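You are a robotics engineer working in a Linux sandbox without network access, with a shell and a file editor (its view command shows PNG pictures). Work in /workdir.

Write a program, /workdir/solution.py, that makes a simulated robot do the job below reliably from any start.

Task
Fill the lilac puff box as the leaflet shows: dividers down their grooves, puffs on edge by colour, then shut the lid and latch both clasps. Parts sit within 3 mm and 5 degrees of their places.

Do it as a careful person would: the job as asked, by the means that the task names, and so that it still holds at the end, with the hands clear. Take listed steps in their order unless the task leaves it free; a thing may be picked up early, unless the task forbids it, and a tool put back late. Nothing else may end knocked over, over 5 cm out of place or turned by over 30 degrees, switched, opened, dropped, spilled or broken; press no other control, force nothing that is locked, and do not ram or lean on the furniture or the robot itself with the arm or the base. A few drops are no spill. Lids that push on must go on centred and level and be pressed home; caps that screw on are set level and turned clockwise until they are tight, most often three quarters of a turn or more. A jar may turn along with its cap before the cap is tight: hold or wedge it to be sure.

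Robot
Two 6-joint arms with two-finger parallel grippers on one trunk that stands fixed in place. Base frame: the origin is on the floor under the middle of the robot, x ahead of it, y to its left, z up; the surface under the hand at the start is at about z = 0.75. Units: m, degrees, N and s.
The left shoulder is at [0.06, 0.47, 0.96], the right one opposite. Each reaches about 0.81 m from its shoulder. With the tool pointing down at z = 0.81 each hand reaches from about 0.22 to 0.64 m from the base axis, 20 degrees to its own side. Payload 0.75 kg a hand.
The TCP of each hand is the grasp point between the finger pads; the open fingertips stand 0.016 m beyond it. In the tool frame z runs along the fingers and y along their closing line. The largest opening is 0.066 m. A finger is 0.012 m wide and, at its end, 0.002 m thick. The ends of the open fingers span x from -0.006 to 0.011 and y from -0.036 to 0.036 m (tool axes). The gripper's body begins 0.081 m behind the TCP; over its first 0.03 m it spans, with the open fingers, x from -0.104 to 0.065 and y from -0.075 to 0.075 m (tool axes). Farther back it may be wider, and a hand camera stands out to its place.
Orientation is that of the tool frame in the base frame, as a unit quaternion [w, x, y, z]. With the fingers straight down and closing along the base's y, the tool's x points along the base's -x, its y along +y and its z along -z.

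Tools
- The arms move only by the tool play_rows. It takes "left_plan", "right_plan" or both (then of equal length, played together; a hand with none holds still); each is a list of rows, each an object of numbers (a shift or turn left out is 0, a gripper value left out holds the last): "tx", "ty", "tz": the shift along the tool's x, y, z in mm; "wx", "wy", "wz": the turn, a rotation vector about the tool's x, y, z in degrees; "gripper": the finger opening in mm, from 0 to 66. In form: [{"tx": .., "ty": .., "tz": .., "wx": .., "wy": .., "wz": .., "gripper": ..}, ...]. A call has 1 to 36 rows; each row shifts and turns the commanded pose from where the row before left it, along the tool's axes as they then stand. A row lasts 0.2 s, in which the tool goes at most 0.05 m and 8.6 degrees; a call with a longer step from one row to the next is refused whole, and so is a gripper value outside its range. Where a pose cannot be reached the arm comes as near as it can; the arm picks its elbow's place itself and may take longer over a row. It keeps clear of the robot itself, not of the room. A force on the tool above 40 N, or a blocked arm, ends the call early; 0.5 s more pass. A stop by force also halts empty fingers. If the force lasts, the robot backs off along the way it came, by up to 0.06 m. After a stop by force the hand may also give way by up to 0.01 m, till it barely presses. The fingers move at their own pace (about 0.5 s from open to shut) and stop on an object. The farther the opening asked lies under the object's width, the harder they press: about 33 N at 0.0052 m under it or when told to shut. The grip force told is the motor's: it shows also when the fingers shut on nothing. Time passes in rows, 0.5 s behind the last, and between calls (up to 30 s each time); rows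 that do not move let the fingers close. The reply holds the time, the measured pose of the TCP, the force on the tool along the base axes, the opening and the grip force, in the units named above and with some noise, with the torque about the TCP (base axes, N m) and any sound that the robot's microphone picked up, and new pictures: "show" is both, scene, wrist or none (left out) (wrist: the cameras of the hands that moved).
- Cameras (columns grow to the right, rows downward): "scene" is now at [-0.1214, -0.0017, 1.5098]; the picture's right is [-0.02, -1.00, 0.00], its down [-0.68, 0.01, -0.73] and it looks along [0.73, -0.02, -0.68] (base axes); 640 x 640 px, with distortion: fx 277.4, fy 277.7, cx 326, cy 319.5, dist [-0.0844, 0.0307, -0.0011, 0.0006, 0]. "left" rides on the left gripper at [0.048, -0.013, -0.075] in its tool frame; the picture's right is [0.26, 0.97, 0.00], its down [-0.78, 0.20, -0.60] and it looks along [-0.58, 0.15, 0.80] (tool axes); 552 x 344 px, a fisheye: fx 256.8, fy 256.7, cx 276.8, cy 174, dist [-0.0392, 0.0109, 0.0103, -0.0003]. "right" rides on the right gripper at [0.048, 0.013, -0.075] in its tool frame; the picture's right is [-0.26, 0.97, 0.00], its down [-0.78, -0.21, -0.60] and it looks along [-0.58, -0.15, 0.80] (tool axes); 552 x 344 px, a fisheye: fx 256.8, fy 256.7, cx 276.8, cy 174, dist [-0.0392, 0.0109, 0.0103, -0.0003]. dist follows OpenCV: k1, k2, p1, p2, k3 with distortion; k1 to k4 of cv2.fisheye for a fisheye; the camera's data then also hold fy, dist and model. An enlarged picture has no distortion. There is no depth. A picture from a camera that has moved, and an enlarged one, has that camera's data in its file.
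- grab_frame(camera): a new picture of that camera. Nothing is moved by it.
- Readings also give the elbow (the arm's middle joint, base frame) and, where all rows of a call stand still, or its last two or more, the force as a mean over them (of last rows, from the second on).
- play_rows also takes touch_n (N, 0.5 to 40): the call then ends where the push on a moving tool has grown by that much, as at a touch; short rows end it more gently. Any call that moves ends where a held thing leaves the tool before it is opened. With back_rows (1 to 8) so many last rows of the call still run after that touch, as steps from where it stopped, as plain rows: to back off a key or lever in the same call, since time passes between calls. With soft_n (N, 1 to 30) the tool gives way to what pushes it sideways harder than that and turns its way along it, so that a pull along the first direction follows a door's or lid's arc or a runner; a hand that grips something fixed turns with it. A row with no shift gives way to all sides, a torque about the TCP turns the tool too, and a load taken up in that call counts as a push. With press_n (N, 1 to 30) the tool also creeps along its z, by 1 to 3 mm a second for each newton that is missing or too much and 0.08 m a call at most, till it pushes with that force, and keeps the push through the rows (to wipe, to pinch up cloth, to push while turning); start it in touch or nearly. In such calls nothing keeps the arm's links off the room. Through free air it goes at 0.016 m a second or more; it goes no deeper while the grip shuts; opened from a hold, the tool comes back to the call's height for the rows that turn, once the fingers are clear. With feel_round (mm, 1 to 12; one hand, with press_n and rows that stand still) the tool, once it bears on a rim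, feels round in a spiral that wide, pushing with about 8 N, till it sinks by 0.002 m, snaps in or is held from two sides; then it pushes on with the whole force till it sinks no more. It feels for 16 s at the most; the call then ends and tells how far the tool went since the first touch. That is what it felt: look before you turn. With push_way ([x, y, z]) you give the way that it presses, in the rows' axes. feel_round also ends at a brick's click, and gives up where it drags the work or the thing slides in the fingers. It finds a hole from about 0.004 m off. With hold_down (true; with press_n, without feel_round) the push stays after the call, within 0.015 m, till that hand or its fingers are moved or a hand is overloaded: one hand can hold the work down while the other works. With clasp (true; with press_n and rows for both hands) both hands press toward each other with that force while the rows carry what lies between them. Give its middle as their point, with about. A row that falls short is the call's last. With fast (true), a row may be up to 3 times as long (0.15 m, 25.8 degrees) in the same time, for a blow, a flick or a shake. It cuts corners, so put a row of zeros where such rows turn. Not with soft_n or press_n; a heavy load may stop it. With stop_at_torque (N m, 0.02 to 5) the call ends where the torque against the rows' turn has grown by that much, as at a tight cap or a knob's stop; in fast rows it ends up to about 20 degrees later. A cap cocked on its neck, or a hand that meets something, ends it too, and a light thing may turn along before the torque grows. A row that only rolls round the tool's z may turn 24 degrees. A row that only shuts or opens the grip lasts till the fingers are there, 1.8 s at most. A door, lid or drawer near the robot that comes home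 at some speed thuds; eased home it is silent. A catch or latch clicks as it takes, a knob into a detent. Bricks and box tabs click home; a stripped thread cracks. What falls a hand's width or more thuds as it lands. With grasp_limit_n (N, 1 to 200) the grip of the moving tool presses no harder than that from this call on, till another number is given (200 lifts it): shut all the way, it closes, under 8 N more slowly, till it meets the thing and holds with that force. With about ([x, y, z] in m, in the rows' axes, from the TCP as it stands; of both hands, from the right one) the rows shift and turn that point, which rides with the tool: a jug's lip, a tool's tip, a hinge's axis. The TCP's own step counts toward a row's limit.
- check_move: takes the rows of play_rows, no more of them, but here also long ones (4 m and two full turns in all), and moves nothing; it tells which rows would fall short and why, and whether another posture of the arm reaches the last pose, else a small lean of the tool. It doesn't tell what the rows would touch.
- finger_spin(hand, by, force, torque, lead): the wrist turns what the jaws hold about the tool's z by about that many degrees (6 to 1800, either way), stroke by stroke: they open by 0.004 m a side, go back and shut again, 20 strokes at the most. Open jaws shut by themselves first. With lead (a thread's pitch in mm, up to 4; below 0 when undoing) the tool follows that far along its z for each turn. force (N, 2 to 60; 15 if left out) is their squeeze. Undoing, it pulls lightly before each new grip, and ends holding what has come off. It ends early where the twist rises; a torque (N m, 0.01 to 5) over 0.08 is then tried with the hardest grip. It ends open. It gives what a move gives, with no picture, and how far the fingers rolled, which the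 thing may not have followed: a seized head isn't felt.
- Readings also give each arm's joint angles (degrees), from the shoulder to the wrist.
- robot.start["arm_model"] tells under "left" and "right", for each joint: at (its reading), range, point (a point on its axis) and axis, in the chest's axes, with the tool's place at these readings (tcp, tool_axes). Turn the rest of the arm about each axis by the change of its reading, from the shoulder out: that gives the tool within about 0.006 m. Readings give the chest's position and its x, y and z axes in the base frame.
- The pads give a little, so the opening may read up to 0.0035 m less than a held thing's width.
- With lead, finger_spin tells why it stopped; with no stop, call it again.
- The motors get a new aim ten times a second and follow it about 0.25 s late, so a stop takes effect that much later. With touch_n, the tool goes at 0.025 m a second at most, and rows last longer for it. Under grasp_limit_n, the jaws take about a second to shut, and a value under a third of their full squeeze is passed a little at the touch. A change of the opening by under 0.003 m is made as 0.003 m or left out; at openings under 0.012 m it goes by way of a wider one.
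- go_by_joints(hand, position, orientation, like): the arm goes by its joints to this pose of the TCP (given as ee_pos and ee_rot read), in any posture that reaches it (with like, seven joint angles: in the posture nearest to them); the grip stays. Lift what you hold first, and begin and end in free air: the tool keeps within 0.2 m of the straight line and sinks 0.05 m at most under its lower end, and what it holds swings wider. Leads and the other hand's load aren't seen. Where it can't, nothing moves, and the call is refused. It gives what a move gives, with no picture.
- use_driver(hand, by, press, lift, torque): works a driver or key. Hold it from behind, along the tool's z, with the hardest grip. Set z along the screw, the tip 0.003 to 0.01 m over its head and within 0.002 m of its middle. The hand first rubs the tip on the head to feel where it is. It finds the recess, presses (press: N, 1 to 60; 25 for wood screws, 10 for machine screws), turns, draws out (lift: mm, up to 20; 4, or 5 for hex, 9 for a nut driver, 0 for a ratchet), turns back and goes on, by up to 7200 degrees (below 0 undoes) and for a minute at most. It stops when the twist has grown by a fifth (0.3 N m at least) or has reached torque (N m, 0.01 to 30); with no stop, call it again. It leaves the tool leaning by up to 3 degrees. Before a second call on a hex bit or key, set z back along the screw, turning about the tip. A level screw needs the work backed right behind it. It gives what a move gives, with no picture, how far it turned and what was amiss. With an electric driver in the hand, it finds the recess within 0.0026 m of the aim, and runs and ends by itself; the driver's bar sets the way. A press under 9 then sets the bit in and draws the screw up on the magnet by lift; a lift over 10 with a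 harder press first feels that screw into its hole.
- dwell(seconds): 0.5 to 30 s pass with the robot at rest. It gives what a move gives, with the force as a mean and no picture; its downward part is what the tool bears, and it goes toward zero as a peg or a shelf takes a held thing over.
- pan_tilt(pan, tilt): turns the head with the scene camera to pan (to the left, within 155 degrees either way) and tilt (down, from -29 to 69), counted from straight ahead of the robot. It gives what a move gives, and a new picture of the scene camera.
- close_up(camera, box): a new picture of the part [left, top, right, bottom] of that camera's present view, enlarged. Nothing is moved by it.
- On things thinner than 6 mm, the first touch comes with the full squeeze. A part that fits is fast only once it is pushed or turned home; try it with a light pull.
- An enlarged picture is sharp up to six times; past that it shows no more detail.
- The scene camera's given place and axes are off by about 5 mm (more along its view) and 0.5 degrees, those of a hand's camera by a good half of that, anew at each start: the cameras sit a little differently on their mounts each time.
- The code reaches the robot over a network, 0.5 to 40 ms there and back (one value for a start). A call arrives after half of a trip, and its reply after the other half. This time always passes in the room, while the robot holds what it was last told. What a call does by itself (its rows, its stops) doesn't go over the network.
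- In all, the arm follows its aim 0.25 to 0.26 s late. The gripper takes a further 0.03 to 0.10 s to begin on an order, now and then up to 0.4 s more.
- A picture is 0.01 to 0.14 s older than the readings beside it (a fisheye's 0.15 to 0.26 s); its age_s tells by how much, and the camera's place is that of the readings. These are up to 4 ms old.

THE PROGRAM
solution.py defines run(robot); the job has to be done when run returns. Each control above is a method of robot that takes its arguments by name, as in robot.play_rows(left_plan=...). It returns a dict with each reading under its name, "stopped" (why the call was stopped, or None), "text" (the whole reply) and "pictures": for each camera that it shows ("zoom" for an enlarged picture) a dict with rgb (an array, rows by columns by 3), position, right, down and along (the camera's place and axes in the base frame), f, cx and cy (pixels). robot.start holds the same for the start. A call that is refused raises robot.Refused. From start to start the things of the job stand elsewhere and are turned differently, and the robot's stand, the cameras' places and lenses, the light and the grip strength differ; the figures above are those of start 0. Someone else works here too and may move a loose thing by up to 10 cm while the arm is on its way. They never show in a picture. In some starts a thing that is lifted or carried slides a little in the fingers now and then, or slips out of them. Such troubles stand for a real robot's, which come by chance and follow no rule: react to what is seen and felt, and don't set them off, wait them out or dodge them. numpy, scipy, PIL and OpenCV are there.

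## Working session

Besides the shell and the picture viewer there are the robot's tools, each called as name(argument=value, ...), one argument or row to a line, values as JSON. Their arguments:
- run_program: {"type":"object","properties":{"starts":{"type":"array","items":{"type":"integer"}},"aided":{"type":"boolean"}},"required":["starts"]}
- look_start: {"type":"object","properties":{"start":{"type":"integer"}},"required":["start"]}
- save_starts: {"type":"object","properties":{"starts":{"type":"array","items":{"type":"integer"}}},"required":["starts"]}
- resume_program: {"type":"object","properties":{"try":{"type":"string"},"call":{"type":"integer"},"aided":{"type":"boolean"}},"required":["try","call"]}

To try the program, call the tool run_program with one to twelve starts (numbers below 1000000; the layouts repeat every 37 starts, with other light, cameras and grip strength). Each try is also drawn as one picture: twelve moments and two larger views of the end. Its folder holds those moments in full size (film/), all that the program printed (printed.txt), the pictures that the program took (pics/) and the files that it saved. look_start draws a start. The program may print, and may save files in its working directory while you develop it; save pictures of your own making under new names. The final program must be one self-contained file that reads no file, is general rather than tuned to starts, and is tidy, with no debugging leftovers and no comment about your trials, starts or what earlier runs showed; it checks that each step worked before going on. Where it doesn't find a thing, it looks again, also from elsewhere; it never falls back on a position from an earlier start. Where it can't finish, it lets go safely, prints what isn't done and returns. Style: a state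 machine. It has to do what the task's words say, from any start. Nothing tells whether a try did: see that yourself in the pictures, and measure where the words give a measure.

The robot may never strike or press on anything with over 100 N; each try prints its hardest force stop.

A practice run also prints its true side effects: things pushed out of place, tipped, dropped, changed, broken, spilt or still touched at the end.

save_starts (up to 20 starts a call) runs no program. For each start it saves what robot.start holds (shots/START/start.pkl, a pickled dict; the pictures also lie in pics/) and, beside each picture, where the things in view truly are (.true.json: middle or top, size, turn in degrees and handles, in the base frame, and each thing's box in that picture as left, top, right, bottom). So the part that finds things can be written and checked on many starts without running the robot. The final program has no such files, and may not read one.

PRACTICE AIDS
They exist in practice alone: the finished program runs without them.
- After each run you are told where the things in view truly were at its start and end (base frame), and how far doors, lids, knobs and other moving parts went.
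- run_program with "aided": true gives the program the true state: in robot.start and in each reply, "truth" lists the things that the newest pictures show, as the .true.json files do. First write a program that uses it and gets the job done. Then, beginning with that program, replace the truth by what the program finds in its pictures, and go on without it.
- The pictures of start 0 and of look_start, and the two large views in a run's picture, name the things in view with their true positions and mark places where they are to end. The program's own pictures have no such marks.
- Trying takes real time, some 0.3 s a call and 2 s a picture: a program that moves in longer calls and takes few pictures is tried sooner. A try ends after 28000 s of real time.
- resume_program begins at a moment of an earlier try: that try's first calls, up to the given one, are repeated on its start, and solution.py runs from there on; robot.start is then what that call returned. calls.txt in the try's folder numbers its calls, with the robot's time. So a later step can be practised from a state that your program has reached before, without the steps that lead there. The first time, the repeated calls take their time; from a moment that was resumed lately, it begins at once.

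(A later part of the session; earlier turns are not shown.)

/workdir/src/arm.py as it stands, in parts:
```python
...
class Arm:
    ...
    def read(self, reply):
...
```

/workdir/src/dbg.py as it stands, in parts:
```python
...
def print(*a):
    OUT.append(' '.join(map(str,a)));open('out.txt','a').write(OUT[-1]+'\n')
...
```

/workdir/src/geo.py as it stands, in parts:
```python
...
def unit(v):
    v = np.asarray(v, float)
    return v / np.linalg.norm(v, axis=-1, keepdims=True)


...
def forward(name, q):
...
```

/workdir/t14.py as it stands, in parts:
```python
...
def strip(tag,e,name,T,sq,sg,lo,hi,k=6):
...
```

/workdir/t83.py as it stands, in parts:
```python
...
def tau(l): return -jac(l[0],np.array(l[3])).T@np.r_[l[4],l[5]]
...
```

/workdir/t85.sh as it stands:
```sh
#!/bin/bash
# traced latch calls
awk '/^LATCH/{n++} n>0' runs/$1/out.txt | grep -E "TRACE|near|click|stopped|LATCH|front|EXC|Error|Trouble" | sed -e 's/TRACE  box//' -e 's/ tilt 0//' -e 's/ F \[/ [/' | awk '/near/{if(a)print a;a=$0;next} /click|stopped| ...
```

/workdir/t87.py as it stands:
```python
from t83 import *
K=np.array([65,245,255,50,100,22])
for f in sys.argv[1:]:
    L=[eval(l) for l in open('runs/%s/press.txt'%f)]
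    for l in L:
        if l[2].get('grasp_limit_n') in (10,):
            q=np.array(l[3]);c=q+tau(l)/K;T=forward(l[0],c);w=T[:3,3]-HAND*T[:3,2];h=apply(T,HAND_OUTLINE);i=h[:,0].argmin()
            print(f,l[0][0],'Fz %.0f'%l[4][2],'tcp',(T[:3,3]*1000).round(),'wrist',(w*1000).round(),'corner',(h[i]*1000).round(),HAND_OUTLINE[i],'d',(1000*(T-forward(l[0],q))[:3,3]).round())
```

```bash
cd /workdir; grep -E "STATE|LID|LATCH|front|Trouble|heard|FORCE|^  [0-9]+ [lr] box" runs/075_start609/out.txt | cut -c1-170 | head -50; echo; grep -E "STATE|LID|LATCH|front|Trouble|heard|FORCE|^  [0-9]+ [lr] box" runs/075_start505/out.txt | cut -c1-170 | head -24
```

```text
STATE begin call 0 t 0 goal None
STATE survey call 0 t 0 goal None
  0 l box ok W3 s 1.00 n 183 b 0.96 moved [ 5.8 -5.1  0.8] tip [-10.5   1.7 216.4] [-0.3 -6.  -2.7]
STATE shut_lid call 6 t 16 goal None
LID left (58, -70, -80) 0.4444444444444444
  1 l box ok  s 0.90 n 106 b 0.73 moved [ 3.9 -2.1 -0.1] tip [ 29.2  93.9 126.4] [-0.2 -4.3  0.6]
  2 l box ok  s 0.53 n 81 b 0.51 moved [ 1.  -0.8 -0.5] tip [120.2 169.2 121.5] [-34.2 -51.4 -64.1]
Trouble: the left arm was stopped: stopped in row 7 (left hand): the force on the tool passed its limit at 40 N (the readings are from after the stop); the commanded pose
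STATE regroup call 23 t 31 goal None
STATE survey call 25 t 33 goal None
STATE shut_lid call 29 t 41 goal None
LID right (58, -62, -80) 3.0
  3 r box ok W3 s 0.92 n 138 b 0.89 moved [-3.   9.6  0.1] tip [-59.4 -86.6 221.3] [ 1.4 -9.  -1.2]
  4 r box ok  s 0.85 n 91 b 0.70 moved [ 0.1  1.9 -0.1] tip [ 32.6 -95.1 118.9] [ -0.3 -19.5  -0.1]
  5 r box ok  s 0.51 n 92 b 0.37 moved [-0.2  4.6 -0.1] tip [ 123.3 -168.3  123.6] [ 31.2 -52.6  56.6]
STATE latch call 80 t 83 goal None
LATCH 0 left 10 1.0
  6 l box ok W9 s 0.70 n 127 b 0.51 moved [-18.3  13.5   3.2] tip [-23.8  67.1 129.3] [  5.4 -21.3 -93.3]
    front None
Trouble: no clasp shows at the front of the box
STATE regroup call 85 t 94 goal None
STATE survey call 88 t 98 goal None
STATE shut_lid call 92 t 106 goal None
LID left (58, -70, -80) 4.444444444444445
  7 l box ok  s 0.66 n 77 b 0.55 moved [-0.5  2.9 -0.3] tip [ 28.9  88.  124.9] [ 0.6 -3.3  0.2]
  8 l box NO  s 0.19 n 39 b 0.03 moved [ 4.6 -0.1 -0.9] tip [122.1 169.4 119.8] [-34.6 -50.4 -63.6]
Trouble: the left arm was stopped: stopped in row 7 (left hand): the force on the tool passed its limit at 42 N (the readings are from after the stop); the commanded pose
STATE regroup call 109 t 124 goal None
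STATE survey call 111 t 126 goal None
STATE shut_lid call 115 t 134 goal None
LID right (58, -62, -80) 7.0
  9 r box ok W3 s 0.89 n 105 b 0.79 moved [6.3 6.9 0.7] tip [ 21.4 -93.6 122.3] [  0.2 -20.3  -0.6]
  10 r box ok  s 0.55 n 101 b 0.41 moved [ 0.9  3.7 -0.3] tip [ 124.  -171.9  121.3] [ 31.4 -51.9  56.7]
  heard thud
STATE latch call 164 t 174 goal None
LATCH 0 left 10 1.0
  11 l box ok W3 s 0.78 n 120 b 0.62 moved [-10.6  14.1   5.5] tip [-23.2  66.4 125.8] [  5.4 -22.4 -96.1]
    front 0.0786005151327958
  12 l box ok  s 0.92 n 130 b 0.74 moved [ 4.5 -0.7 -0.5] tip [-41.3  75.3  85.7] [  6.1 -22.6 -90.5]
  heard click
Trouble: the left arm has not followed its path
STATE regroup call 224 t 237 goal None
STATE survey call 227 t 240 goal None
STATE latch call 232 t 250 goal None
LATCH 0 left 10 1.0
  13 l box ok W3 s 0.95 n 149 b 0.92 moved [ 6.7 -4.1 -1.6] tip [-48.2  81.3 126.7] [  6.5 -22.2 -89. ]
    front 0.062360522042808536
STATE latch call 236 t 257 goal None
LATCH 1 right 10 1.0
  14 r box ok W9 s 0.76 n 135 b 0.50 moved [-1.3  9.7  0.4] tip [-38.2 -86.1 128. ] [ -6.1 -21.3  89.8]

STATE begin call 0 t 0 goal None
STATE survey call 0 t 0 goal None
  0 l box ok W3 s 0.98 n 165 b 0.94 moved [ 7.7 -1.1  0.6] tip [-11.1   2.  220.5] [  0.4 -13.5  -2.8]
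STATE shut_lid call 6 t 16 goal None
LID left (58, -78, -92) 2.417777777777778
  1 l box ok  s 0.90 n 80 b 0.65 moved [-1.1  0.5  0. ] tip [ 37.2  87.7 125.1] [-0.1 -4.6  0.6]
  2 l box ok  s 0.65 n 94 b 0.59 moved [-2.9 -1.6  0.5] tip [124.5 165.5 124.3] [-39.7 -48.5 -71. ]
Trouble: the left arm was stopped: stopped in row 6 (left hand): the force on the tool passed its limit at 46 N (the readings are from after the stop); the commanded pose
STATE regroup call 23 t 31 goal None
STATE survey call 25 t 33 goal None
STATE shut_lid call 29 t 41 goal None
LID right (58, -62, -80) 3.0
  3 r box ok W3 s 0.95 n 130 b 0.92 moved [  4.5 -10.2   1. ] tip [-60.6 -47.4 223.1] [  3.  -10.5  -1.8]
  4 r box ok  s 0.94 n 92 b 0.87 moved [ 0.4 -1.4 -0. ] tip [ 35.9 -95.1 117.7] [ -0.2 -16.1  -0.5]
  5 r box ok  s 0.52 n 93 b 0.38 moved [ 0.2  1.8 -0.4] tip [ 119.7 -162.6  123.5] [ 32.4 -52.1  56.5]
  heard thud
STATE latch call 80 t 82 goal None
LATCH 0 left 10 1.0
  6 l box ok W9 s 0.89 n 135 b 0.50 moved [-5.1 26.5  4.4] tip [-28.7  48.8 131. ] [  4.5 -22.9 -94.3]
  7 l box ok W3 s 0.86 n 147 b 0.62 moved [ 1.6  1.2 -0.1] tip [-38.5  76.3 124.9] [  6.7 -22.1 -90.7]
    front 0.07574274195966939
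  8 l box ok  s 0.89 n 143 b 0.66 moved [ 0.4  1.4 -0.2] tip [-39.3  78.8  83.8] [  6.4 -21.6 -90.6]
STATE latch call 148 t 146 goal None
LATCH 0 left 10 1.0
```

```bash
cd /workdir && ./t85.sh 075_start605
```

```text
LATCH 0 left 10 1.0
 front 0.07333222807753406
 n [-64.8 76.4 76. ] f [-6.3 76.6 95.2] al 18.2 w 61.6 0.1 [-4.7 3.9 0.9]
 n [-65.9 76.5 77.3] f [-7.4 76.8 96.5] al 18.2 w 61.6 0.0 [ 3.9 -7.6 -3.4]
 n [-66.2 77.7 76.4] f [-7.6 77.9 95.5] al 18.1 w 61.6 0.0 [ 0.6 -4.8 -1.9]
 n [-63.7 77.6 55.7] f [-5.1 77.4 74.9] al 18.2 w 61.6 0.0 [-1.7 1.7 4.3] | [305. 44.] -4.0 
 n [-64.3 77.4 55.4] f [-5. 77.4 74.5] al 17.9 w 62.3 1.9 [-1.1 1.7 4.1] | [305. 44.] -4.0 
 n [-64.8 77.3 55.5] f [-4.9 77.5 74.5] al 17.7 w 62.9 3.0 [-1.1 3.2 12.5] | [305. 44.] -4.0 
 n [-65.4 77.1 55.2] f [-4.8 77.6 74.3] al 17.5 w 63.5 5.3 [-2. 3.1 25.7] | [305. 44.] -4.0 
 n [-64.3 76.5 53.8] f [-4.5 77.4 74.7] al 19.3 w 63.3 3.9 [ 0.9 -1.3 31.8] | [305. 44.] -4.0 
 4 n [-63. 76.2 50.9] f [-4.7 77.5 74.3] al 21.8 w 62.9 3.5 [ 2.2 -1.6 32.6] | [305. 44.] -4.0 
 6 n [-62.4 76.2 51.3] f [-4.9 77.4 74.6] al 22.1 w 62.1 5.9 [ 1.1 -0.5 31. ] | [305. 44.] -4.0 
 8 n [-62. 76.1 51.2] f [-4.9 77.4 74.6] al 22.3 w 61.7 6.8 [ 2.2 -4.4 30.9] | [305. 44.] -4.0 
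 10 n [-61.6 76. 50.7] f [-4.7 77.2 74.3] al 22.6 w 61.6 9.5 [-0.1 -3.1 32.1] | [305. 44.] -4.0 
 12 n [-61.7 76.1 51. ] f [-4.8 77.4 74.5] al 22.4 w 61.6 12.9 [-1.8 0.7 29.7] | [305. 44.] -4.0 
 14 n [-61.7 76.1 51.1] f [-4.8 77.3 74.6] al 22.4 w 61.6 12.3 [-1.2 1.5 32.1] | [305. 44.] -4.0 
 16 n [-61.4 76. 50.8] f [-4.8 77.2 74.4] al 22.7 w 61.4 14.2 [ 0.1 0.7 31.3] | [305. 44.] -4.0 
 18 n [-61.4 76. 50.7] f [-4.7 77.2 74.4] al 22.7 w 61.4 14.1 [-0.8 0.9 30.7] | [305. 44.] -4.0 
 20 n [-61.4 76. 50.8] f [-4.9 77.2 74.3] al 22.6 w 61.2 20.3 [-2.4 -0.1 29.4] | [305. 44.] -4.0 
 22 n [-61.4 76. 50.8] f [-4.9 77.2 74.3] al 22.6 w 61.2 19.4 [ 0.8 -1.4 32.4] | [305. 44.] -4.0 
 24 n [-60.4 76. 50.9] f [-4.7 77.3 74.4] al 22.9 w 60.4 25.1 [-0.3 0.4 27.7] | [305. 44.] -4.0 
 26 n [-59.2 75.9 51.1] f [-4.7 77. 74.4] al 23.1 w 59.3 25.0 [-1.9 -2.8 31. ] | [305. 44.] -4.0 
 heard click
 26 n [-59. 75.9 51. ] f [-4.7 77. 74.3] al 23.3 w 59.1 25.2 [-3.4 -2.7 30.6] | [305. 44.] -4.0 
 8 n [-59.2 75.9 50.9] f [-4.6 77. 74.4] al 23.3 w 59.5 8.3 [-3.9 -3.2 29.7] | [305. 44.] -4.0 
 2 n [-59.6 76.2 50.5] f [-4.6 77. 74.3] al 23.4 w 59.9 3.8 [-4. -2.3 30.2] | [305. 44.] -4.0 
 n [-63.9 77.2 51.7] f [-5.1 77.1 74.5] al 21.2 w 63.1 3.1 [-2. 2.2 15.4] | [305. 44.] -4.0 
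 n [-63.7 77.2 52.8] f [-5.1 77.2 74.4] al 20.3 w 62.5 2.4 [0.2 0.3 8.2] | [305. 44.] -4.0 
 n [-60. 77.2 54.4] f [-5.6 77.5 74.8] al 20.5 w 58.1 1.8 [-0.7 2. 0.6] | [305. 45.] -4.0 
 n [-65.2 78.3 52.7] f [-3.2 78.8 75.2] al 20.0 w 65.9 0.0 [-1.2 2.2 0.2] | [305. 45.] -4.0 
 n [-65.5 78.6 59.9] f [-3.6 79.3 82.5] al 20.0 w 65.9 0.2 [-0.1 -0.5 -5.6] | [305. 45.] -4.0 
 |TRACE latch box [305. 45.] -4.0 
LATCH 0 left 10 1.0
 front 0.06222708774425678
 |TRACE latch box [305. 45.] -4.0 
LATCH 1 right 10 3.205232239385499
 front 0.0758449642570299
 n [-66.6 -75.6 76.2] f [ -7.8 -75.2 95.5] al 18.2 w 61.9 0.0 [-2.3 -7.4 1.6]
 n [-66.1 -76.4 74.9] f [ -7.3 -76.4 94.3] al 18.3 w 61.9 0.0 [ 1.1 8.8 -2.9]
 n [-66.1 -77.7 75.2] f [ -7.3 -77.6 94.4] al 18.1 w 61.9 0.1 [ 2. 8.7 -3.9]
 n [-62.5 -77.3 55.7] f [ -3.5 -77.4 74.9] al 18.0 w 62.1 0.2 [-0.6 1.6 3.7] | [305. 45.] -4.0 
 n [-63.5 -78.2 55.7] f [ -4. -78.2 74.7] al 17.7 w 62.5 1.1 [-1.4 -3.9 4.8] | [305. 45.] -4.0 
 n [-64. -78.1 55.4] f [ -4. -78.2 74.3] al 17.6 w 62.9 1.9 [ 0.9 0.6 13.7] | [305. 45.] -4.0 
 n [-64.4 -77.9 55.1] f [ -4.1 -78. 74.3] al 17.6 w 63.3 3.2 [-1.3 -3.8 23.2] | [305. 45.] -4.0 
 n [-64.2 -77.3 53.6] f [ -4. -78.1 74.2] al 19.0 w 63.6 3.8 [ 0.4 1.1 29.2] | [305. 45.] -4.0 
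 4 n [-63.3 -76.9 50.9] f [ -3.9 -78. 74.2] al 21.4 w 63.8 4.7 [ 1.2 1.5 32.2] | [305. 45.] -4.0 
 6 n [-63.3 -76.9 50.9] f [ -3.9 -78. 74.2] al 21.4 w 63.8 4.4 [-0.4 -2.4 29.5] | [305. 45.] -4.0 
 8 n [-63. -76.9 50.9] f [ -3.8 -78. 74.2] al 21.4 w 63.6 6.8 [-0.4 3.8 34. ] | [305. 45.] -4.0 
 10 n [-62.6 -77. 50.9] f [ -3.8 -78. 74.2] al 21.6 w 63.3 8.7 [-0.9 3.2 32.5] | [305. 45.] -4.0 
 12 n [-62.4 -77. 51. ] f [ -3.7 -77.9 74.3] al 21.6 w 63.1 12.0 [-0.2 0.7 30.8] | [305. 45.] -4.0 
 14 n [-62.2 -77. 51.1] f [ -3.9 -78. 74.2] al 21.6 w 62.7 14.3 [ 0.4 -0.4 30.3] | [305. 45.] -4.0 
 16 n [-62.2 -76.9 51. ] f [ -3.9 -77.9 74.1] al 21.6 w 62.7 14.2 [-0.2 0.7 30.3] | [305. 45.] -4.0 
 18 n [-62.2 -76.9 51. ] f [ -3.9 -77.8 74.1] al 21.7 w 62.7 14.2 [-1. 0.6 32. ] | [305. 45.] -4.0 
 20 n [-61.9 -76.9 51.1] f [ -4. -77.8 74.1] al 21.7 w 62.3 19.1 [-0.6 -0. 30.1] | [305. 45.] -4.0 
 22 n [-61.9 -77. 51.3] f [ -4. -77.9 74.3] al 21.7 w 62.3 19.3 [ 0.7 0.3 32.7] | [305. 45.] -4.0 
 24 n [-59.7 -77. 51.5] f [ -3.9 -78. 74.1] al 22.1 w 60.2 25.3 [-1.7 -1.4 30.8] | [305. 45.] -4.0 
 heard click
 26 n [-59.1 -76.9 51.2] f [ -4.3 -77.9 74.1] al 22.7 w 59.5 24.7 [-3.2 1.6 31.2] | [305. 45.] -4.0 
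 8 n [-59.4 -76.9 51. ] f [ -4.2 -77.9 74.1] al 22.7 w 59.9 8.8 [-4.4 1.5 30.1] | [305. 45.] -4.0 
 2 n [-59.7 -77. 50.7] f [ -4.2 -77.9 74. ] al 22.8 w 60.2 3.9 [-3.5 1.8 29.9] | [305. 45.] -4.0 
 n [-62.4 -78. 52.4] f [ -4.3 -78.1 74.4] al 20.8 w 62.1 3.1 [-1.5 -4.2 15. ] | [305. 45.] -4.0 
 n [-61.8 -78. 52.8] f [ -4.1 -78. 74.2] al 20.4 w 61.6 1.5 [-1.6 -0.3 8.1] | [305. 45.] -4.0 
 n [-59.4 -77.1 54.5] f [ -4.8 -77.1 74.9] al 20.5 w 58.3 2.2 [0.1 3. 2.4] | [305. 45.] -4.0 
 n [-63.2 -76.5 53.3] f [ -1.4 -76.6 76.3] al 20.5 w 65.9 0.1 [0.3 2.9 0.8] | [305. 45.] -4.0 
 n [-62.6 -75.8 61.8] f [ -0.8 -75.9 84.9] al 20.5 w 65.9 0.1 [ 0. 0.8 -5.9] | [305. 45.] -4.0 
 |TRACE latch box [305. 45.] -4.0 
LATCH 1 right 10 2.5120114523143187
 front 0.062355958673863565
 |TRACE finish box [305. 45.] -4.0 
```

```bash
cd /workdir && cat > t91.py <<'E'
import sys,glob,re,numpy as np
num=lambda s:[float(x) for x in re.findall(r'-?\d+\.?\d*',s)]
for d in sorted(sum([glob.glob('runs/%s*'%a) for a in sys.argv[1:]],[])):
    L=open(d+'/out.txt').read().split('\nLATCH')[1:];print(d[5:])
    for s in L:
        ls=s.split('\n');R=[];click=None;B=[];front=[l.split()[1][:6] for l in ls if 'front' in l and 'Trouble' not in l]
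        for l in ls:
            if ' near [' in l: R.append((l.split('near')[0].strip(),num(l.split('near')[1])))
            if 'click' in l and click is None: click=len(R)
            if l.startswith('TRACE') and 'hidden' not in l and R:
                v=num(l);a=np.radians(v[3]);k=0.075 if ls[0].split()[0]=='0' else -0.075
                P=num(l.split('puffs')[1].split('mean')[0]) if 'puffs' in l else []
                B.append((len(R),v[0]-1000*k*np.sin(a),v[1]+1000*k*np.cos(a),a,P))
        if not R: print('  ',ls[0][:14],front);continue
        x=[(b[1]-B[0][1])*np.cos(B[0][3])+(b[2]-B[0][2])*np.sin(B[0][3]) for b in B]
        y=[-(b[1]-B[0][1])*np.sin(B[0][3])+(b[2]-B[0][2])*np.cos(B[0][3]) for b in B]
        i0=[i for i,r in enumerate(R) if r[0]][0];c=click if click is not None else max(range(len(R)),key=lambda i:R[i][1][8])
        at=lambda i:x[min(range(len(B)),key=lambda j:abs(B[j][0]-1-i))]
        print('  ',ls[0][:14],front,'CLICK' if click is not None else 'none','lim',R[c][0],'S %.0f'%R[c][1][8],'near %.1f>%.1f z %.1f'%(R[c-1][1][0],R[c][1][0],R[c][1][2]),'far %.1f>%.1f'%(R[i0][1][3],R[c][1][3]),'Fmax %.0f'%max(np.linalg.norm(r[1][9:]) for r in R),'box x: sq %.0f clk %.0f rel %.0f end %.0f y %.0f'%(at(i0),at(c),at(len(R)-3),x[-1],y[-1]),' '.join('%d'%(b-a) for a,b in zip(B[0][4],B[-1][4])),*[l[:60] for l in ls if 'Trouble' in l or 'stopped' in l])
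E
python t91.py 075
```

```text
075_start21
    0 left 30 3.0 ['0.0747'] CLICK lim 20 S 18 near -58.7>-58.2 z 51.6 far -3.2>-3.2 Fmax 37 box x: sq 0 clk 0 rel 3 end 3 y -1 
    0 left 30 3.0 ['0.0624']
    1 right 10 1. ['0.0748'] CLICK lim 26 S 26 near -59.5>-57.2 z 52.6 far -4.6>-4.6 Fmax 37 box x: sq -0 clk -0 rel -1 end 0 y 0 
    1 right 10 1. ['0.0620']
075_start25
    0 left 10 1.0 ['0.0739'] CLICK lim 20 S 18 near -59.2>-58.1 z 50.3 far -3.6>-3.7 Fmax 36 box x: sq 0 clk 1 rel 1 end 1 y -0 
    0 left 10 1.0 ['0.0620']
    1 left 10 1.0 ['0.0763'] CLICK lim 18 S 16 near -59.3>-58.2 z 50.2 far -2.8>-2.7 Fmax 36 box x: sq 0 clk 0 rel -1 end -1 y -1 
    1 left 10 1.0 ['0.0621']
075_start32
    0 left 10 3.2 ['0.0739'] CLICK lim 22 S 22 near -58.3>-57.8 z 50.6 far -3.6>-3.8 Fmax 34 box x: sq 0 clk 0 rel 0 end 0 y 0 
    0 left 10 3.8 ['0.0620']
    1 left 10 1.0 ['0.0758'] CLICK lim 22 S 22 near -59.0>-58.8 z 51.1 far -5.4>-6.1 Fmax 35 box x: sq 0 clk 0 rel -1 end -1 y -0 
    1 left 10 1.0 ['0.0620']
075_start425
    0 right 20 2. ['0.0747'] CLICK lim  S 0 near -55.7>-59.0 z 59.4 far -4.7>3.7 Fmax 28 box x: sq 0 clk 5 rel 1 end 5 y 2 
    0 right 30 3. ['0.0617']
    1 right 10 1. ['0.0769'] CLICK lim 26 S 20 near -57.0>-57.0 z 55.7 far -1.7>-1.5 Fmax 36 box x: sq 0 clk 0 rel 3 end 3 y 0 
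    1 right 10 1. ['0.0625']
075_start505
    0 left 10 1.0 ['0.0757'] none lim 24 S 24 near -60.7>-60.7 z 50.9 far -6.3>-6.9 Fmax 33 box x: sq 0 clk 0 rel 1 end 1 y -0 
    0 left 10 1.0 ['0.0658'] CLICK lim  S 4 near -59.2>-61.3 z 52.4 far -6.0>-9.0 Fmax 34 box x: sq 0 clk 1 rel 2 end 2 y -0 
    0 left 10 1.0 ['0.0621']
    1 right 10 1. ['0.0743'] CLICK lim 20 S 18 near -58.0>-56.9 z 52.2 far -2.1>-2.3 Fmax 34 box x: sq 0 clk 0 rel 3 end 3 y 0 
    1 right 10 1. ['0.0620']
075_start600
    0 left 10 1.0 ['0.0763'] CLICK lim 26 S 27 near -59.8>-58.1 z 51.7 far -4.4>-4.7 Fmax 34 box x: sq 0 clk 0 rel 1 end 2 y -2 
    0 left 10 1.0 ['0.0619']
    1 right 10 1. ['0.0739'] CLICK lim 22 S 20 near -59.5>-57.6 z 51.3 far -3.1>-3.0 Fmax 34 box x: sq 0 clk 0 rel -0 end -0 y -1 
    1 right 10 1. ['0.0619']
075_start605
    0 left 10 1.0 ['0.0733'] CLICK lim 26 S 25 near -59.2>-59.0 z 51.0 far -4.7>-4.7 Fmax 33 box x: sq 0 clk 0 rel -0 end -0 y 1 
    0 left 10 1.0 ['0.0622']
    1 right 10 3. ['0.0758'] CLICK lim 26 S 25 near -59.7>-59.1 z 51.2 far -3.9>-4.3 Fmax 34 box x: sq 0 clk 0 rel 0 end 0 y 0 
    1 right 10 2. ['0.0623']
075_start609
    0 left 10 1.0 ['None']
    0 left 10 1.0 ['0.0786'] CLICK lim  S 0 near -55.7>-52.7 z 51.9 far -4.3>-4.3 Fmax 34 box x: sq 0 clk 6 rel 6 end 10 y -1  Trouble: the left arm has not followed its path
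    0 left 10 1.0 ['0.0623']
    1 right 10 1. ['0.0750'] CLICK lim  S 4 near -57.7>-58.9 z 52.8 far -1.6>-1.9 Fmax 37 box x: sq 0 clk 0 rel 1 end 1 y 1 
    1 right 10 1. ['0.0619']
```

```bash
cd /workdir && ./t85.sh 075_start425 | awk 'NR>4' | head -34 | cut -c1-110; ./t85.sh 075_start609 | awk 'NR>10' | head -32 | cut -c1-110;  ./t85.sh 075_start505 | awk 'NR>16' | head -20 | cut -c1-110
```

```text
 n [-64.3 73.1 56.8] f [-5.4 73.1 76. ] al 18.0 w 62.0 0.0 [-9.9 -7.4 2.6] | [316. 55.] 30.0 
 n [-64.1 72.8 56.7] f [-4.6 72.6 75.8] al 17.8 w 62.5 1.3 [2. 2.5 4.3] | [316. 55.] 29.0 
 n [-64.9 72.8 56.4] f [-4.9 72.6 75.7] al 17.9 w 63.0 3.8 [ 2. 2.1 12. ] | [316. 55.] 30.0 
 n [-65.2 72.7 56.2] f [-4.6 72.3 75.4] al 17.6 w 63.5 4.5 [ 0.3 1.6 21. ] | [316. 55.] 30.0 
 n [-65. 72.7 56.2] f [-4.6 72.3 75.4] al 17.6 w 63.4 4.4 [ 6. 3.7 22.9] | [316. 55.] 30.0 
 4 n [-65.1 72.7 56.1] f [-4.7 72.3 75.3] al 17.6 w 63.4 4.7 [ 3.9 3.8 22.7] | [316. 55.] 30.0 
 6 n [-65.2 72.7 56.2] f [-4.8 72.3 75.4] al 17.7 w 63.4 4.5 [ 4.2 4.4 23.1] | [316. 55.] 30.0 
 8 n [-63.9 72.5 56.5] f [-4.9 72.4 75.3] al 17.6 w 61.9 5.0 [-4.1 -3.7 20.8] | [316. 55.] 30.0 
 10 n [-61.5 72.6 56.6] f [-4.9 72.4 75. ] al 18.0 w 59.5 8.5 [ 6.1 5.1 25. ] | [316. 55.] 30.0 
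 12 n [-61.4 72.7 55.9] f [-4.9 72.3 75. ] al 18.7 w 59.6 10.4 [ 4.2 2.7 25.6] | [316. 55.] 30.0 
 14 n [-61.3 72.7 55.8] f [-5.1 72.4 75.2] al 19.0 w 59.5 13.2 [ 2.2 0.8 25. ] | [316. 55.] 30.0 
 16 n [-61.3 72.7 55.9] f [-5.1 72.4 75.2] al 19.0 w 59.4 16.2 [-1.4 -0.2 24.8] | [316. 55.] 30.0 
 18 n [-61.2 72.7 55.9] f [-5. 72.3 75. ] al 18.8 w 59.4 16.6 [-1.2 -0.9 23.4] | [316. 55.] 30.0 
 20 n [-61.2 72.8 55.9] f [-5. 72.3 75.1] al 18.8 w 59.4 19.3 [ 2.7 3. 25.1] | [316. 55.] 30.0 
 22 n [-61.2 72.7 55.9] f [-5. 72.4 75.1] al 18.8 w 59.4 19.3 [ 2.5 2.6 24.6] | [316. 55.] 30.0 
 24 n [-61.2 72.5 56.1] f [-5.1 72.1 75.2] al 18.9 w 59.3 19.1 [-3.3 -0.6 25.1] | [316. 55.] 30.0 
 26 n [-60.8 72.6 56.1] f [-5. 72.1 75.2] al 18.9 w 59.0 25.1 [ 0.6 2.5 26.3] | [316. 55.] 30.0 
 26 n [-60.6 72.6 56.1] f [-5. 72.1 75.2] al 19.0 w 58.8 24.6 [-2.5 1.5 26.3] | [316. 55.] 30.0 
 26 n [-60.6 72.5 56.1] f [-4.9 72.1 75.2] al 19.0 w 58.9 25.1 [-8. -1.4 25.1] | [316. 55.] 30.0 
 26 n [-59.2 72.5 56.3] f [-4.9 72.2 75.3] al 19.3 w 57.5 20.6 [-2.8 2.4 25.2] | [316. 55.] 29.0 
 26 n [-58.6 72.5 56.1] f [-5. 72.3 75.2] al 19.7 w 56.9 25.5 [-9.2 0.1 25.1] | [316. 55.] 30.0 
 8 n [-58.6 72.5 56. ] f [-4.9 72.3 75.3] al 19.7 w 57.1 7.5 [-7.8 1.6 26.6] | [316. 55.] 29.0 
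 2 n [-58.7 72.5 56. ] f [-4.8 72.2 75.3] al 19.7 w 57.3 3.8 [-9.2 1.5 26.7] | [316. 55.] 29.0 
 n [-59.2 72.6 58.5] f [-5. 72.6 75.5] al 17.4 w 56.8 2.5 [-6.4 -6.5 10.2] | [316. 55.] 29.0 
 n [-55.7 74.1 60.7] f [-5.8 74. 76.2] al 17.2 w 52.2 0.5 [-7.1 -7. 1. ] | [318. 58.] 29.0 
 heard click
 n [-59. 75.3 59.4] f [ 3.7 74.9 79.9] al 18.1 w 66.0 0.0 [1.5 0.6 2.3] | [318. 58.] 29.0 
 |TRACE latch box [318. 58.] 29.0 
LATCH 0 right 30 3.0
 front 0.061778320217221815
 |TRACE latch box [318. 58.] 29.0 
LATCH 1 right 10 1.0
 front 0.07696413806995546
 n [-65. -76.1 79.5] f [ -5.9 -76.4 98.4] al 17.8 w 62.0 0.2 [1.9 0.7 3.4]
 |TRACE shut_lid box [417. 106.] 5.0 
 | [417. 106.] 5.0 
 | [417. 106.] 5.0 
 | [417. 106.] 5.0 
 | [417. 106.] 5.0 
 | [410. 122.] 7.0 
 | [411. 125.] 9.0 
 | [412. 127.] 9.0 
 | [411. 128.] 9.0 
 | [411. 129.] 10.0 
 | [411. 129.] 10.0 
 | [411. 129.] 10.0 
 | [411. 130.] 10.0 
 | [411. 130.] 10.0 
 | [411. 130.] 10.0 
 | [411. 130.] 10.0 
 |TRACE latch box [411. 130.] 10.0 
LATCH 0 left 10 1.0
 front 0.0786005151327958
 n [-66.7 76.9 77.3] f [-8. 77.1 96. ] al 17.7 w 61.6 0.0 [ 1.2 -2.1 4.1]
 n [-66.6 76.9 76.8] f [-7.9 77.3 95.5] al 17.7 w 61.6 0.1 [-4.7 5.2 1. ]
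 n [-63.6 76.9 56.1] f [-4.9 77. 74.8] al 17.7 w 61.6 0.6 [-1.7 1.1 3.9] | [411. 130.] 10.0 
 n [-63.3 76.9 55.7] f [-4.7 77.4 74.6] al 17.9 w 61.6 0.2 [ 1.4 -0.8 4. ] | [411. 130.] 10.0 
 n [-64.1 77.1 55.4] f [-4.8 77.4 74.4] al 17.7 w 62.3 2.5 [-0.5 1.2 14.1] | [411. 130.] 10.0 
 n [-64.6 77. 55.1] f [-4.9 77.3 74.2] al 17.8 w 62.7 3.1 [-0.3 1.1 22.9] | [411. 130.] 10.0 
 n [-64. 76.3 52.9] f [-4.5 77.3 73.8] al 19.4 w 63.1 4.2 [-1.1 -1.1 32.4] | [411. 130.] 10.0 
 4 n [-62.5 76. 50.7] f [-4.3 77.5 74. ] al 21.8 w 62.7 3.2 [ 0.1 0.9 33.7] | [411. 130.] 10.0 
 6 n [-61.7 76.1 50.8] f [-4.3 77.5 73.9] al 22.0 w 61.9 7.3 [-0.5 -0.9 31.9] | [411. 130.] 10.0 
 8 n [-61.5 76.1 50.6] f [-4.5 77.6 73.9] al 22.3 w 61.6 6.2 [ 0.6 -0.8 29.9] | [411. 130.] 10.0 
 10 n [-61.3 76.1 50.4] f [-4.3 77.7 73.8] al 22.3 w 61.6 9.3 [-1. 1.2 32.1] | [411. 130.] 10.0 
 12 n [-61.3 76.1 50.5] f [-4.4 77.6 73.9] al 22.3 w 61.6 8.9 [-2.8 1.1 29.3] | [411. 130.] 10.0 
 14 n [-61.3 76.1 50.5] f [-4.3 77.6 73.9] al 22.4 w 61.6 12.6 [-0.9 0.8 30.3] | [411. 130.] 10.0 
 16 n [-61.1 78. 50.9] f [-6.5 79.5 74.4] al 23.3 w 59.4 15.2 [ 1.8 2.3 30.7] | [369. 108.] 16.0 
 18 n [-60.7 78. 50.8] f [-6.5 79.6 74.3] al 23.4 w 59.1 17.5 [ 1.6 -0.9 32.2] | [369. 108.] 16.0 
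 20 n [-60.7 78. 50.8] f [-6.7 79.6 74.3] al 23.4 w 58.9 17.8 [ 0.5 -1.8 30.5] | [369. 108.] 16.0 
 22 n [-60.7 78. 50.8] f [-6.7 79.6 74.3] al 23.4 w 58.9 17.7 [ 1. -1.5 30.6] | [369. 108.] 16.0 
 24 n [-60.7 77.9 50.9] f [-6.9 79.5 74.2] al 23.4 w 58.7 23.9 [ 0.9 1.2 28. ] | [369. 108.] 16.0 
 26 n [-60.6 77.9 50.9] f [-6.8 79.5 74.3] al 23.5 w 58.7 23.6 [-1.6 -1.5 29.4] | [369. 108.] 16.0 
 26 n [-60.6 78.1 50.8] f [-6.8 79.6 74.2] al 23.5 w 58.7 23.1 [-3.7 -1.2 31.2] | [369. 108.] 16.0 
 26 n [-60.4 78.1 50.8] f [-6.8 79.6 74.1] al 23.5 w 58.5 23.3 [-3.4 -2.9 32.3] | [369. 108.] 16.0 
 26 n [-60.4 78.1 50.7] f [-7.2 79.6 74.1] al 23.7 w 58.2 22.8 [-3.9 -0.1 27.1] | [369. 108.] 16.0 
 26 n [-60. 78.1 50.6] f [-7. 79.6 74. ] al 23.9 w 58.0 20.9 [-7.2 -0. 29.5] | [369. 108.] 16.0 
 8 n [-60. 78.1 50.6] f [-6.9 79.6 74.1] al 23.9 w 58.1 9.3 [-7.3 -0.1 30.4] | [369. 108.] 16.0 
 2 n [-60.1 78.1 50.6] f [-6.9 79.6 74.1] al 23.9 w 58.2 3.3 [-7.5 -0.9 31.1] | [369. 108.] 16.0 
 n [-63.2 79.1 52.1] f [-7.5 79.3 74.1] al 21.5 w 59.9 4.6 [-0.8 -1.3 18.6] | [369. 108.] 16.0 
 n [-63.1 78.9 52.8] f [-7.7 79.1 74.2] al 21.1 w 59.4 2.5 [ 0.9 2.3 12.6] | [369. 108.] 16.0 
 n [-61.2 78. 54.1] f [-9.1 78.3 74.4] al 21.3 w 55.9 3.6 [ 0.4 -0. 2.3] | [370. 108.] 16.0 
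 n [-65.9 77.6 52.4] f [-4.6 78.3 76.3] al 21.3 w 65.8 0.0 [0.7 0.3 2.8] | [370. 108.] 16.0 
 n [-65.9 77.4 59. ] f [-4.6 78.6 82.9] al 21.3 w 65.8 0.0 [-0.3 0.6 -5.9] | [370. 108.] 16.0 
 |TRACE latch box [370. 108.] 16.0 
LATCH 0 left 10 1.0
 front 0.06582600851180369
```

```bash
cd /workdir && cat > t92.py <<'E'
from t83 import *
import re
np.set_printoptions(precision=1)
for f in sys.argv[1:]:
    L=[eval(l) for l in open('runs/%s/press.txt'%f)];o=[]
    for l in L:
        lim=l[2].get('grasp_limit_n')
        T=forward(l[0],np.array(l[3]));s=np.sign(T[2,1]);far=T[:3,:3]@[0.0038,s*0.03,0.0164]
        x=unit(s*T[:3,1]*[1,1,0]);y=np.cross([0,0,1],x)
        M=(np.array(l[5])-np.cross(far,l[4]))@y
        if lim==4: o.append('\n '+l[0][0])
        if lim: o.append('%d:%.2f'%(lim,M))
    print(f,*o)
E
python t92.py 075_start505 075_start609 075_start600 075_start605 075_start21 075_start425; python t87.py 075_start425 075_start605 | cut -c1-170;  ./t85.sh 075_start609 | awk 'NR>44' | head -22 | cut -c1-110
```

```text
075_start505 
 l 4:0.21 6:0.78 8:0.61 10:0.67 12:0.55 14:0.96 16:0.91 18:0.96 20:0.81 22:0.83 24:0.56 26:0.59 26:0.63 26:0.66 26:0.75 26:0.26 8:0.66 2:0.55 
 l 4:0.76 6:0.81 8:0.60 10:0.67 12:0.61 14:0.69 16:0.65 18:0.24 20:0.72 22:1.02 24:0.64 26:0.90 26:0.53 26:0.65 26:0.66 26:0.51 8:0.49 2:0.32 
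 r 4:0.31 6:0.52 8:0.38 10:0.10 12:0.31 14:0.29 16:0.28 18:-0.12 20:0.70 8:0.44 2:-0.15
075_start609 
 l 4:0.96 6:0.81 8:1.13 10:0.84 12:0.74 14:0.77 16:0.71 18:0.90 20:0.82 22:0.86 24:0.35 26:0.30 26:0.24 26:0.40 26:0.47 26:0.42 8:0.37 2:-0.06 
 r 4:0.76 6:0.53 8:0.89 10:0.48 12:0.80 14:0.53 16:0.50 18:0.71 20:0.54 22:0.31 24:0.50 26:0.69 26:0.57 26:0.50 26:0.41 26:0.33 8:0.41 2:0.08
075_start600 
 l 4:0.45 6:0.52 8:0.62 10:0.51 12:0.50 14:0.43 16:0.42 18:0.78 20:0.78 22:0.60 24:0.25 26:0.26 8:0.41 2:0.04 
 r 4:0.83 6:0.72 8:0.74 10:0.94 12:0.03 14:0.51 16:0.28 18:0.46 20:0.39 22:0.36 8:0.39 2:-0.07
075_start605 
 l 4:1.03 6:0.87 8:0.86 10:1.02 12:0.41 14:0.63 16:0.97 18:0.85 20:0.31 22:0.52 24:0.17 26:0.25 26:0.27 8:0.31 2:0.14 
 r 4:0.21 6:0.09 8:-0.04 10:0.18 12:0.18 14:0.21 16:0.23 18:0.29 20:0.25 22:0.40 24:0.25 26:0.81 8:0.36 2:0.09
075_start21 
 l 4:0.03 6:0.34 8:-0.18 10:0.06 12:0.19 14:-0.26 16:-0.16 18:0.00 20:0.54 8:0.18 2:0.04 
 r 4:0.21 6:0.46 8:0.54 10:0.52 12:0.47 14:0.42 16:0.43 18:0.36 20:0.53 22:0.40 24:0.22 26:0.29 8:0.44 2:0.27
075_start425 
 r 4:0.11 6:0.11 8:-0.34 10:0.37 12:0.47 14:0.61 16:0.18 18:0.10 20:0.27 22:0.26 24:0.13 26:0.33 26:0.57 26:0.07 26:0.75 26:0.22 8:0.69 2:0.37 
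 r 4:0.55 6:0.51 8:0.31 10:0.46 12:0.44 14:0.40 16:0.35 18:0.37 20:0.51 22:0.67 24:0.01 26:0.29 26:0.33 26:0.29 26:0.15 26:0.31 8:0.72 2:0.05
075_start425 r Fz 25 tcp [238.  70. 774.] wrist [232.   5. 963.] corner [165. 110. 903.] [-0.1   0.02 -0.11] d [-13. -30. -57.]
075_start425 r Fz 31 tcp [307. -54. 776.] wrist [276. -96. 968.] corner [223.   4. 890.] [-0.1   0.02 -0.11] d [-19. -31. -52.]
075_start605 l Fz 32 tcp [270. 147. 797.] wrist [202. 164. 984.] corner [174. 130. 882.] [-0.03 -0.06 -0.11] d [ -8.  26. -32.]
075_start605 r Fz 32 tcp [258. -67. 786.] wrist [195. -71. 976.] corner [164. -86. 872.] [ 0.03  0.06 -0.11] d [ -8. -28. -42.]
 20 n [-60.7 76.1 50.4] f [-4.5 77.6 73.8] al 22.6 w 60.8 18.9 [-0.3 -1.3 32.2] | [411. 130.] 10.0 
 22 n [-60.7 76.1 50.4] f [-4.5 77.6 73.8] al 22.6 w 60.8 18.8 [-0.9 -0.6 32.5] | [411. 130.] 10.0 
 24 n [-60.7 76.2 50.5] f [-4.6 77.6 73.7] al 22.5 w 60.8 18.9 [-3.3 0.6 29. ] | [411. 130.] 10.0 
 26 n [-59.7 76.2 50.2] f [-4.5 77.6 73.7] al 23.1 w 60.0 22.6 [-2.1 -1.1 30. ] | [411. 130.] 10.0 
 26 n [-59.4 76.3 50.2] f [-4.5 77.7 73.6] al 23.1 w 59.7 22.5 [-6.5 0.9 30.6] | [411. 130.] 10.0 
 26 n [-58.6 76.4 50.1] f [-4.2 77.7 73.8] al 23.5 w 59.3 21.3 [-5.9 0.1 32.5] | [411. 130.] 10.0 
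 26 n [-58.5 76.8 50.1] f [-4.1 77.9 73.8] al 23.5 w 59.3 21.0 [-7.5 -0.5 30.6] | [411. 130.] 10.0 
 26 n [-58.4 76.8 50.1] f [-4.1 77.9 73.8] al 23.6 w 59.3 20.3 [-9.4 0.2 30.3] | [411. 130.] 10.0 
 8 n [-58.3 76.9 50. ] f [-4. 77.9 73.7] al 23.6 w 59.3 7.1 [-10.1 -1.9 30.9] | [411. 130.] 10.0 
 2 n [-55.7 76.1 52.7] f [-5.3 77. 75. ] al 23.8 w 55.1 2.8 [-0.3 -2.5 1.5] | [414. 130.] 9.0 
 heard click
 n [-52.7 77.9 51.9] f [-4.3 77.9 75.8] al 26.3 w 54.0 0.4 [ 1.6 -4.5 -3.8] | [416. 131.] 9.0 
 n [-57.8 78.3 49.3] f [ 1.4 78.1 78.6] al 26.4 w 66.1 0.0 [ 1.1 -2.6 -3.6] | [416. 131.] 9.0 
Trouble: the left arm has not followed its path
 n [-50.3 73. 65.2] f [ 6.3 73.9 99.2] al 31.0 w 66.1 0.1 [ 3.1 -4.5 -4.5] |TRACE latch box [418. 130.] 8.0 
LATCH 0 left 10 1.0
 front 0.062360522042808536
 |TRACE latch box [418. 130.] 8.0 
LATCH 1 right 10 1.0
 front 0.07500300633423283
 n [-64.9 -79.5 76. ] f [ -6. -79.8 95.1] al 18.0 w 61.9 0.0 [ 0.9 -0. 3.8]
 n [-61.6 -74.6 56. ] f [ -2.8 -74.6 75.4] al 18.3 w 61.9 0.1 [-0.9 -0.3 2.3] | [418. 130.] 9.0 
```

```bash
cd /workdir && cat t84.py; cat > t93.py <<'E'
from t83 import *
np.set_printoptions(precision=2)
for f in sys.argv[1:]:
    L=[eval(l) for l in open('runs/%s/press.txt'%f)]
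    for l in L:
        if l[4][2]<5: print(l[0][0],np.array(l[4]),np.array(l[5]),'tau',tau(l))
E
python t93.py 075_start609 075_start25 | head -30; python t84.py 2>&1 | tail -16
```

```text
from t83 import *
L=[eval(l) for f in sys.argv[1:] for l in open('runs/%s/probe.txt'%f)]
X=np.array([np.array(l[1])-np.array(l[3])-0 for l in L]);Y=np.array([tau(l) for l in L])
for n in('left','right'):
  m=np.array([l[0]==n for l in L])
  if not m.any(): continue
  for i in range(6):
    k,b=np.polyfit(X[m,i],Y[m,i],1);r=Y[m,i]-k*X[m,i]-b
    print(n,i,'K %.1f'%k,'zero at deg %.2f'%np.degrees(-b/k),'corr %.3f'%np.corrcoef(X[m,i],Y[m,i])[0,1],'range deg %.2f'%np.degrees(np.ptp(X[m,i])),'res %.2f'%r.std())
l [-1.9  0.8  3.9] [0.1  0.07 0.03] tau [ 0.27  1.24  0.21  0.03 -0.17  0.  ]
l [ 1.5 -0.5  4. ] [-0.08 -0.08 -0.1 ] tau [-0.18  1.93  1.77 -0.27  0.51 -0.07]
l [ 0.1 -2.5  1.5] [ 0.19 -0.08  0.05] tau [ 0.66  0.78  1.13 -0.13  0.35 -0.05]
l [ 2.4 -4.1 -3.8] [-0.02  0.03  0.03] tau [ 0.48 -0.94  0.85  0.01  0.58  0.04]
l [ 1.5 -2.4 -3.6] [-0.07  0.03 -0.02] tau [ 0.29 -1.06  0.18  0.04  0.38  0.02]
r [-0.8 -0.4  2.3] [-0.12  0.05 -0.1 ] tau [-0.18  1.19  0.47 -0.03 -0.13 -0.07]
r [1.7 3.5 0.8] [ 0.07  0.   -0.02] tau [-0.28  1.08  1.45  0.    0.84 -0.04]
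r [-2.2 -3.7 -0.6] [ 0.11 -0.04  0.13] tau [-0.03 -0.84 -1.33 -0.07 -0.7   0.09]
r [ 0.4  2.5 -5.2] [ 0.11 -0.05 -0.08] tau [-0.55 -2.78 -1.04 -0.33  0.24 -0.1 ]
l [-8.   4.9  2.7] [0.07 0.11 0.06] tau [ 0.    0.01 -2.76  0.08 -1.66  0.05]
l [-1.5  0.9  3.5] [-0.07 -0.22 -0.1 ] tau [ 0.12  1.74  0.66 -0.11  0.16 -0.11]
l [-2.5  1.5  1.8] [-0.03 -0.19 -0.02] tau [ 0.05  0.7  -0.34 -0.06 -0.21 -0.04]
l [-0.5  2.6  0.3] [-0.08 -0.09 -0.03] tau [-0.94  0.03 -0.47 -0.17 -0.23 -0.01]
l [ 1.5 -0.7 -4.8] [ 0.01  0.05 -0.01] tau [-0.09 -2.25 -0.97  0.02 -0.14 -0.  ]
l [-9.   8.4  2.7] [0.1  0.04 0.08] tau [ 0.07 -0.08 -2.95  0.15 -2.2   0.05]
l [ 1.7 -2.7  4.8] [ 0.15 -0.19 -0.03] tau [ 0.48  3.28  2.65 -0.26  0.95 -0.11]
l [ 2.7 -3.   1.4] [0.06 0.09 0.02] tau [ 0.14  1.25  1.63 -0.03  0.74  0.01]
l [-0.5  0.3  1.1] [-0.09 -0.1   0.04] tau [0.04 0.72 0.34 0.01 0.11 0.05]
l [ 5.  -5.5 -4.1] [0.13 0.14 0.03] tau [ 0.23 -1.74  0.64  0.06  0.87  0.01]
```

```bash
cd /workdir && for s in 21 505 600; do ./t85.sh 075_start$s | grep -A6 '^ 8 n.* \(2[0-9]\|3[0-9]\)\.[0-9]*\] |' | awk '/^ 2 n/{c=6} c>0{print;c--}' | cut -c1-100; echo; done | head -52
```

```text
 2 n [-58.6 76.9 50.9] f [-3.1 77. 74.9] al 23.4 w 60.5 4.2 [-3.7 1.2 32.4] | [387. 158.] -8.0 
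 n [-60.8 77. 53.2] f [-3.1 76.7 75.3] al 20.9 w 61.8 3.1 [-3. 0.7 19.5] | [387. 158.] -8.0 
 n [-58.3 76.9 55.2] f [-3.3 76.9 75.7] al 20.5 w 58.7 4.1 [-2. 1. 8.] | [387. 158.] -8.0 
 n [-56. 76.8 55.3] f [-2.2 77.2 75.9] al 21.0 w 57.6 0.3 [ 2.5 -1. 1.6] | [389. 157.] -9.0 
 n [-58.9 77.3 53.7] f [ 2.2 77.2 77.7] al 21.5 w 65.6 0.1 [ 3. -0.5 2. ] | [389. 157.] -9.0 
 n [-58.6 76.9 61.6] f [ 2.4 76.6 85.6] al 21.5 w 65.6 0.1 [-1.5 0.4 -5.6] | [389. 157.] -9.0 
 2 n [-58.1 -76.6 52.1] f [ -4.5 -77.1 74.6] al 22.7 w 58.1 5.1 [-3.6 -4.5 31. ] | [389. 158.] -8.0 
 n [-60.8 -76.8 52.4] f [ -5.2 -76.9 74.5] al 21.7 w 59.8 3.4 [ 2.9 13.6 14.7] | [389. 158.] -8.0 
 n [-61. -76.7 53.1] f [ -5.5 -76.6 74.4] al 21.0 w 59.4 1.2 [ 0.2 -3.5 6.9] | [389. 157.] -8.0 
 n [-58.7 -77. 54.6] f [ -7.3 -77. 74.4] al 21.1 w 55.0 7.8 [1.6 7.7 3.2] | [389. 157.] -9.0 
 n [-64.2 -77.9 50.8] f [ -2.9 -77.8 74.7] al 21.3 w 65.8 0.1 [2.4 9.8 2.8] | [389. 157.] -8.0 
 n [-63.5 -77.8 58.2] f [ -2.3 -77.8 82.2] al 21.4 w 65.8 0.1 [ 0.2 4.5 -4.7] | [389. 157.] -8.0 

 2 n [-60.1 78.1 50.6] f [-6.9 79.6 74.1] al 23.9 w 58.2 3.3 [-7.5 -0.9 31.1] | [369. 108.] 16.0 
 n [-63.2 79.1 52.1] f [-7.5 79.3 74.1] al 21.5 w 59.9 4.6 [-0.8 -1.3 18.6] | [369. 108.] 16.0 
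 n [-63.1 78.9 52.8] f [-7.7 79.1 74.2] al 21.1 w 59.4 2.5 [ 0.9 2.3 12.6] | [369. 108.] 16.0 
 n [-61.2 78. 54.1] f [-9.1 78.3 74.4] al 21.3 w 55.9 3.6 [ 0.4 -0. 2.3] | [370. 108.] 16.0 
 n [-65.9 77.6 52.4] f [-4.6 78.3 76.3] al 21.3 w 65.8 0.0 [0.7 0.3 2.8] | [370. 108.] 16.0 
 n [-65.9 77.4 59. ] f [-4.6 78.6 82.9] al 21.3 w 65.8 0.0 [-0.3 0.6 -5.9] | [370. 108.] 16.0 
 2 n [-59.2 77. 50.5] f [-8.3 78.1 74.1] al 24.9 w 56.1 3.6 [-9.2 1.5 31.4] | [370. 108.] 15.0 
 heard click
 n [-61.3 78. 52.4] f [-9. 78.1 74.3] al 22.8 w 56.7 4.2 [-2.6 2.4 20.4] | [370. 108.] 15.0 
 n [-61.2 77.9 53.3] f [-9.3 78.1 74.5] al 22.2 w 56.0 1.8 [-1.2 0.7 7.7] | [370. 108.] 15.0 
 n [-58.3 77.6 55. ] f [-10.7 77.8 74.7] al 22.4 w 51.5 4.3 [-1.1 -1.3 0. ] | [371. 108.] 15.0 
 n [-65. 77.4 52.2] f [-4.1 77.5 77.4] al 22.5 w 65.9 0.0 [ 1. -3.2 0.3] | [371. 108.] 15.0 
 2 n [-57.7 -79. 51.5] f [ -2.1 -79.6 75. ] al 22.9 w 60.3 3.7 [ 0.9 3.5 31.2] | [372. 109.] 15.0 
 n [-60.7 -78.9 53.1] f [ -2.7 -78.9 74.8] al 20.5 w 61.9 1.6 [-2.4 -0.5 13.8] | [372. 109.] 15.0 
 n [-58.4 -78.9 54.3] f [ -3. -78.9 75. ] al 20.4 w 59.1 1.9 [-2.3 -3. 4.8] | [372. 109.] 15.0 
 n [-54.4 -79.2 55.3] f [ -3.4 -79.1 75. ] al 21.2 w 54.7 0.7 [3.5 3.7 1.7] | [374. 109.] 16.0 
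 n [-59.8 -78.2 52.9] f [ 1.6 -78.9 76.6] al 21.1 w 65.8 0.0 [-0.6 0.3 -0.2] | [374. 109.] 16.0 
 n [-59.8 -77.7 59.1] f [ 1.7 -78.3 82.6] al 21.0 w 65.8 0.0 [-0.6 -0.2 -6.1] | [374. 109.] 16.0 

 2 n [-58.7 76.1 51.2] f [-4.7 76.9 74.3] al 23.2 w 58.8 3.7 [-4.2 -1.2 30.8] | [376. 70.] 16.0 
 n [-61. 77.1 52.3] f [-5. 76.9 74.5] al 21.6 w 60.3 2.5 [-1.9 2.8 17. ] | [376. 70.] 16.0 
 n [-60.8 76.7 52.9] f [-4.9 76.7 74.3] al 20.9 w 59.9 2.3 [-1.4 2.5 7.2] | [376. 70.] 16.0 
 n [-58.1 76.2 55.3] f [-6.6 76.1 74.9] al 20.9 w 55.1 4.5 [-1.4 1.3 4. ] | [377. 69.] 16.0 
 n [-63.1 75.5 53.9] f [-2. 75.3 77.4] al 21.0 w 65.5 0.1 [-1.2 0.2 1.5] | [378. 69.] 16.0 
 n [-63.3 75.4 61. ] f [-2. 75.4 84.1] al 20.6 w 65.5 0.1 [-0.7 1.2 -4.7] | [378. 69.] 16.0 
 2 n [-63.6 -78.5 48.7] f [ -2.7 -78.9 73.8] al 22.4 w 65.9 2.6 [-1. 1. 32.8] | [378. 70.] 16.0 
 n [-65.4 -78.4 52.4] f [ -3.2 -78.9 74. ] al 19.1 w 65.9 2.7 [-3.1 -3.9 16. ] | [378. 70.] 16.0 
 n [-65.1 -78.6 53. ] f [ -3.2 -78.7 74.3] al 18.9 w 65.5 1.3 [0.3 1.5 6.7] | [378. 70.] 16.0 
 n [-59.3 -78.7 55.3] f [ -4. -79.2 74.6] al 19.3 w 58.5 1.0 [-1.4 -0.8 1.4] | [378. 69.] 16.0 
 n [-62.9 -78.8 54. ] f [ -0.7 -79.3 75.7] al 19.2 w 65.9 0.1 [ 0.5 -0.7 1.1] | [378. 69.] 16.0 
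 n [-64.3 -78.4 60.3] f [ -1.8 -79. 81.4] al 18.7 w 65.9 0.1 [-1.5 -0.2 -5.9] | [378. 69.] 16.0 
```

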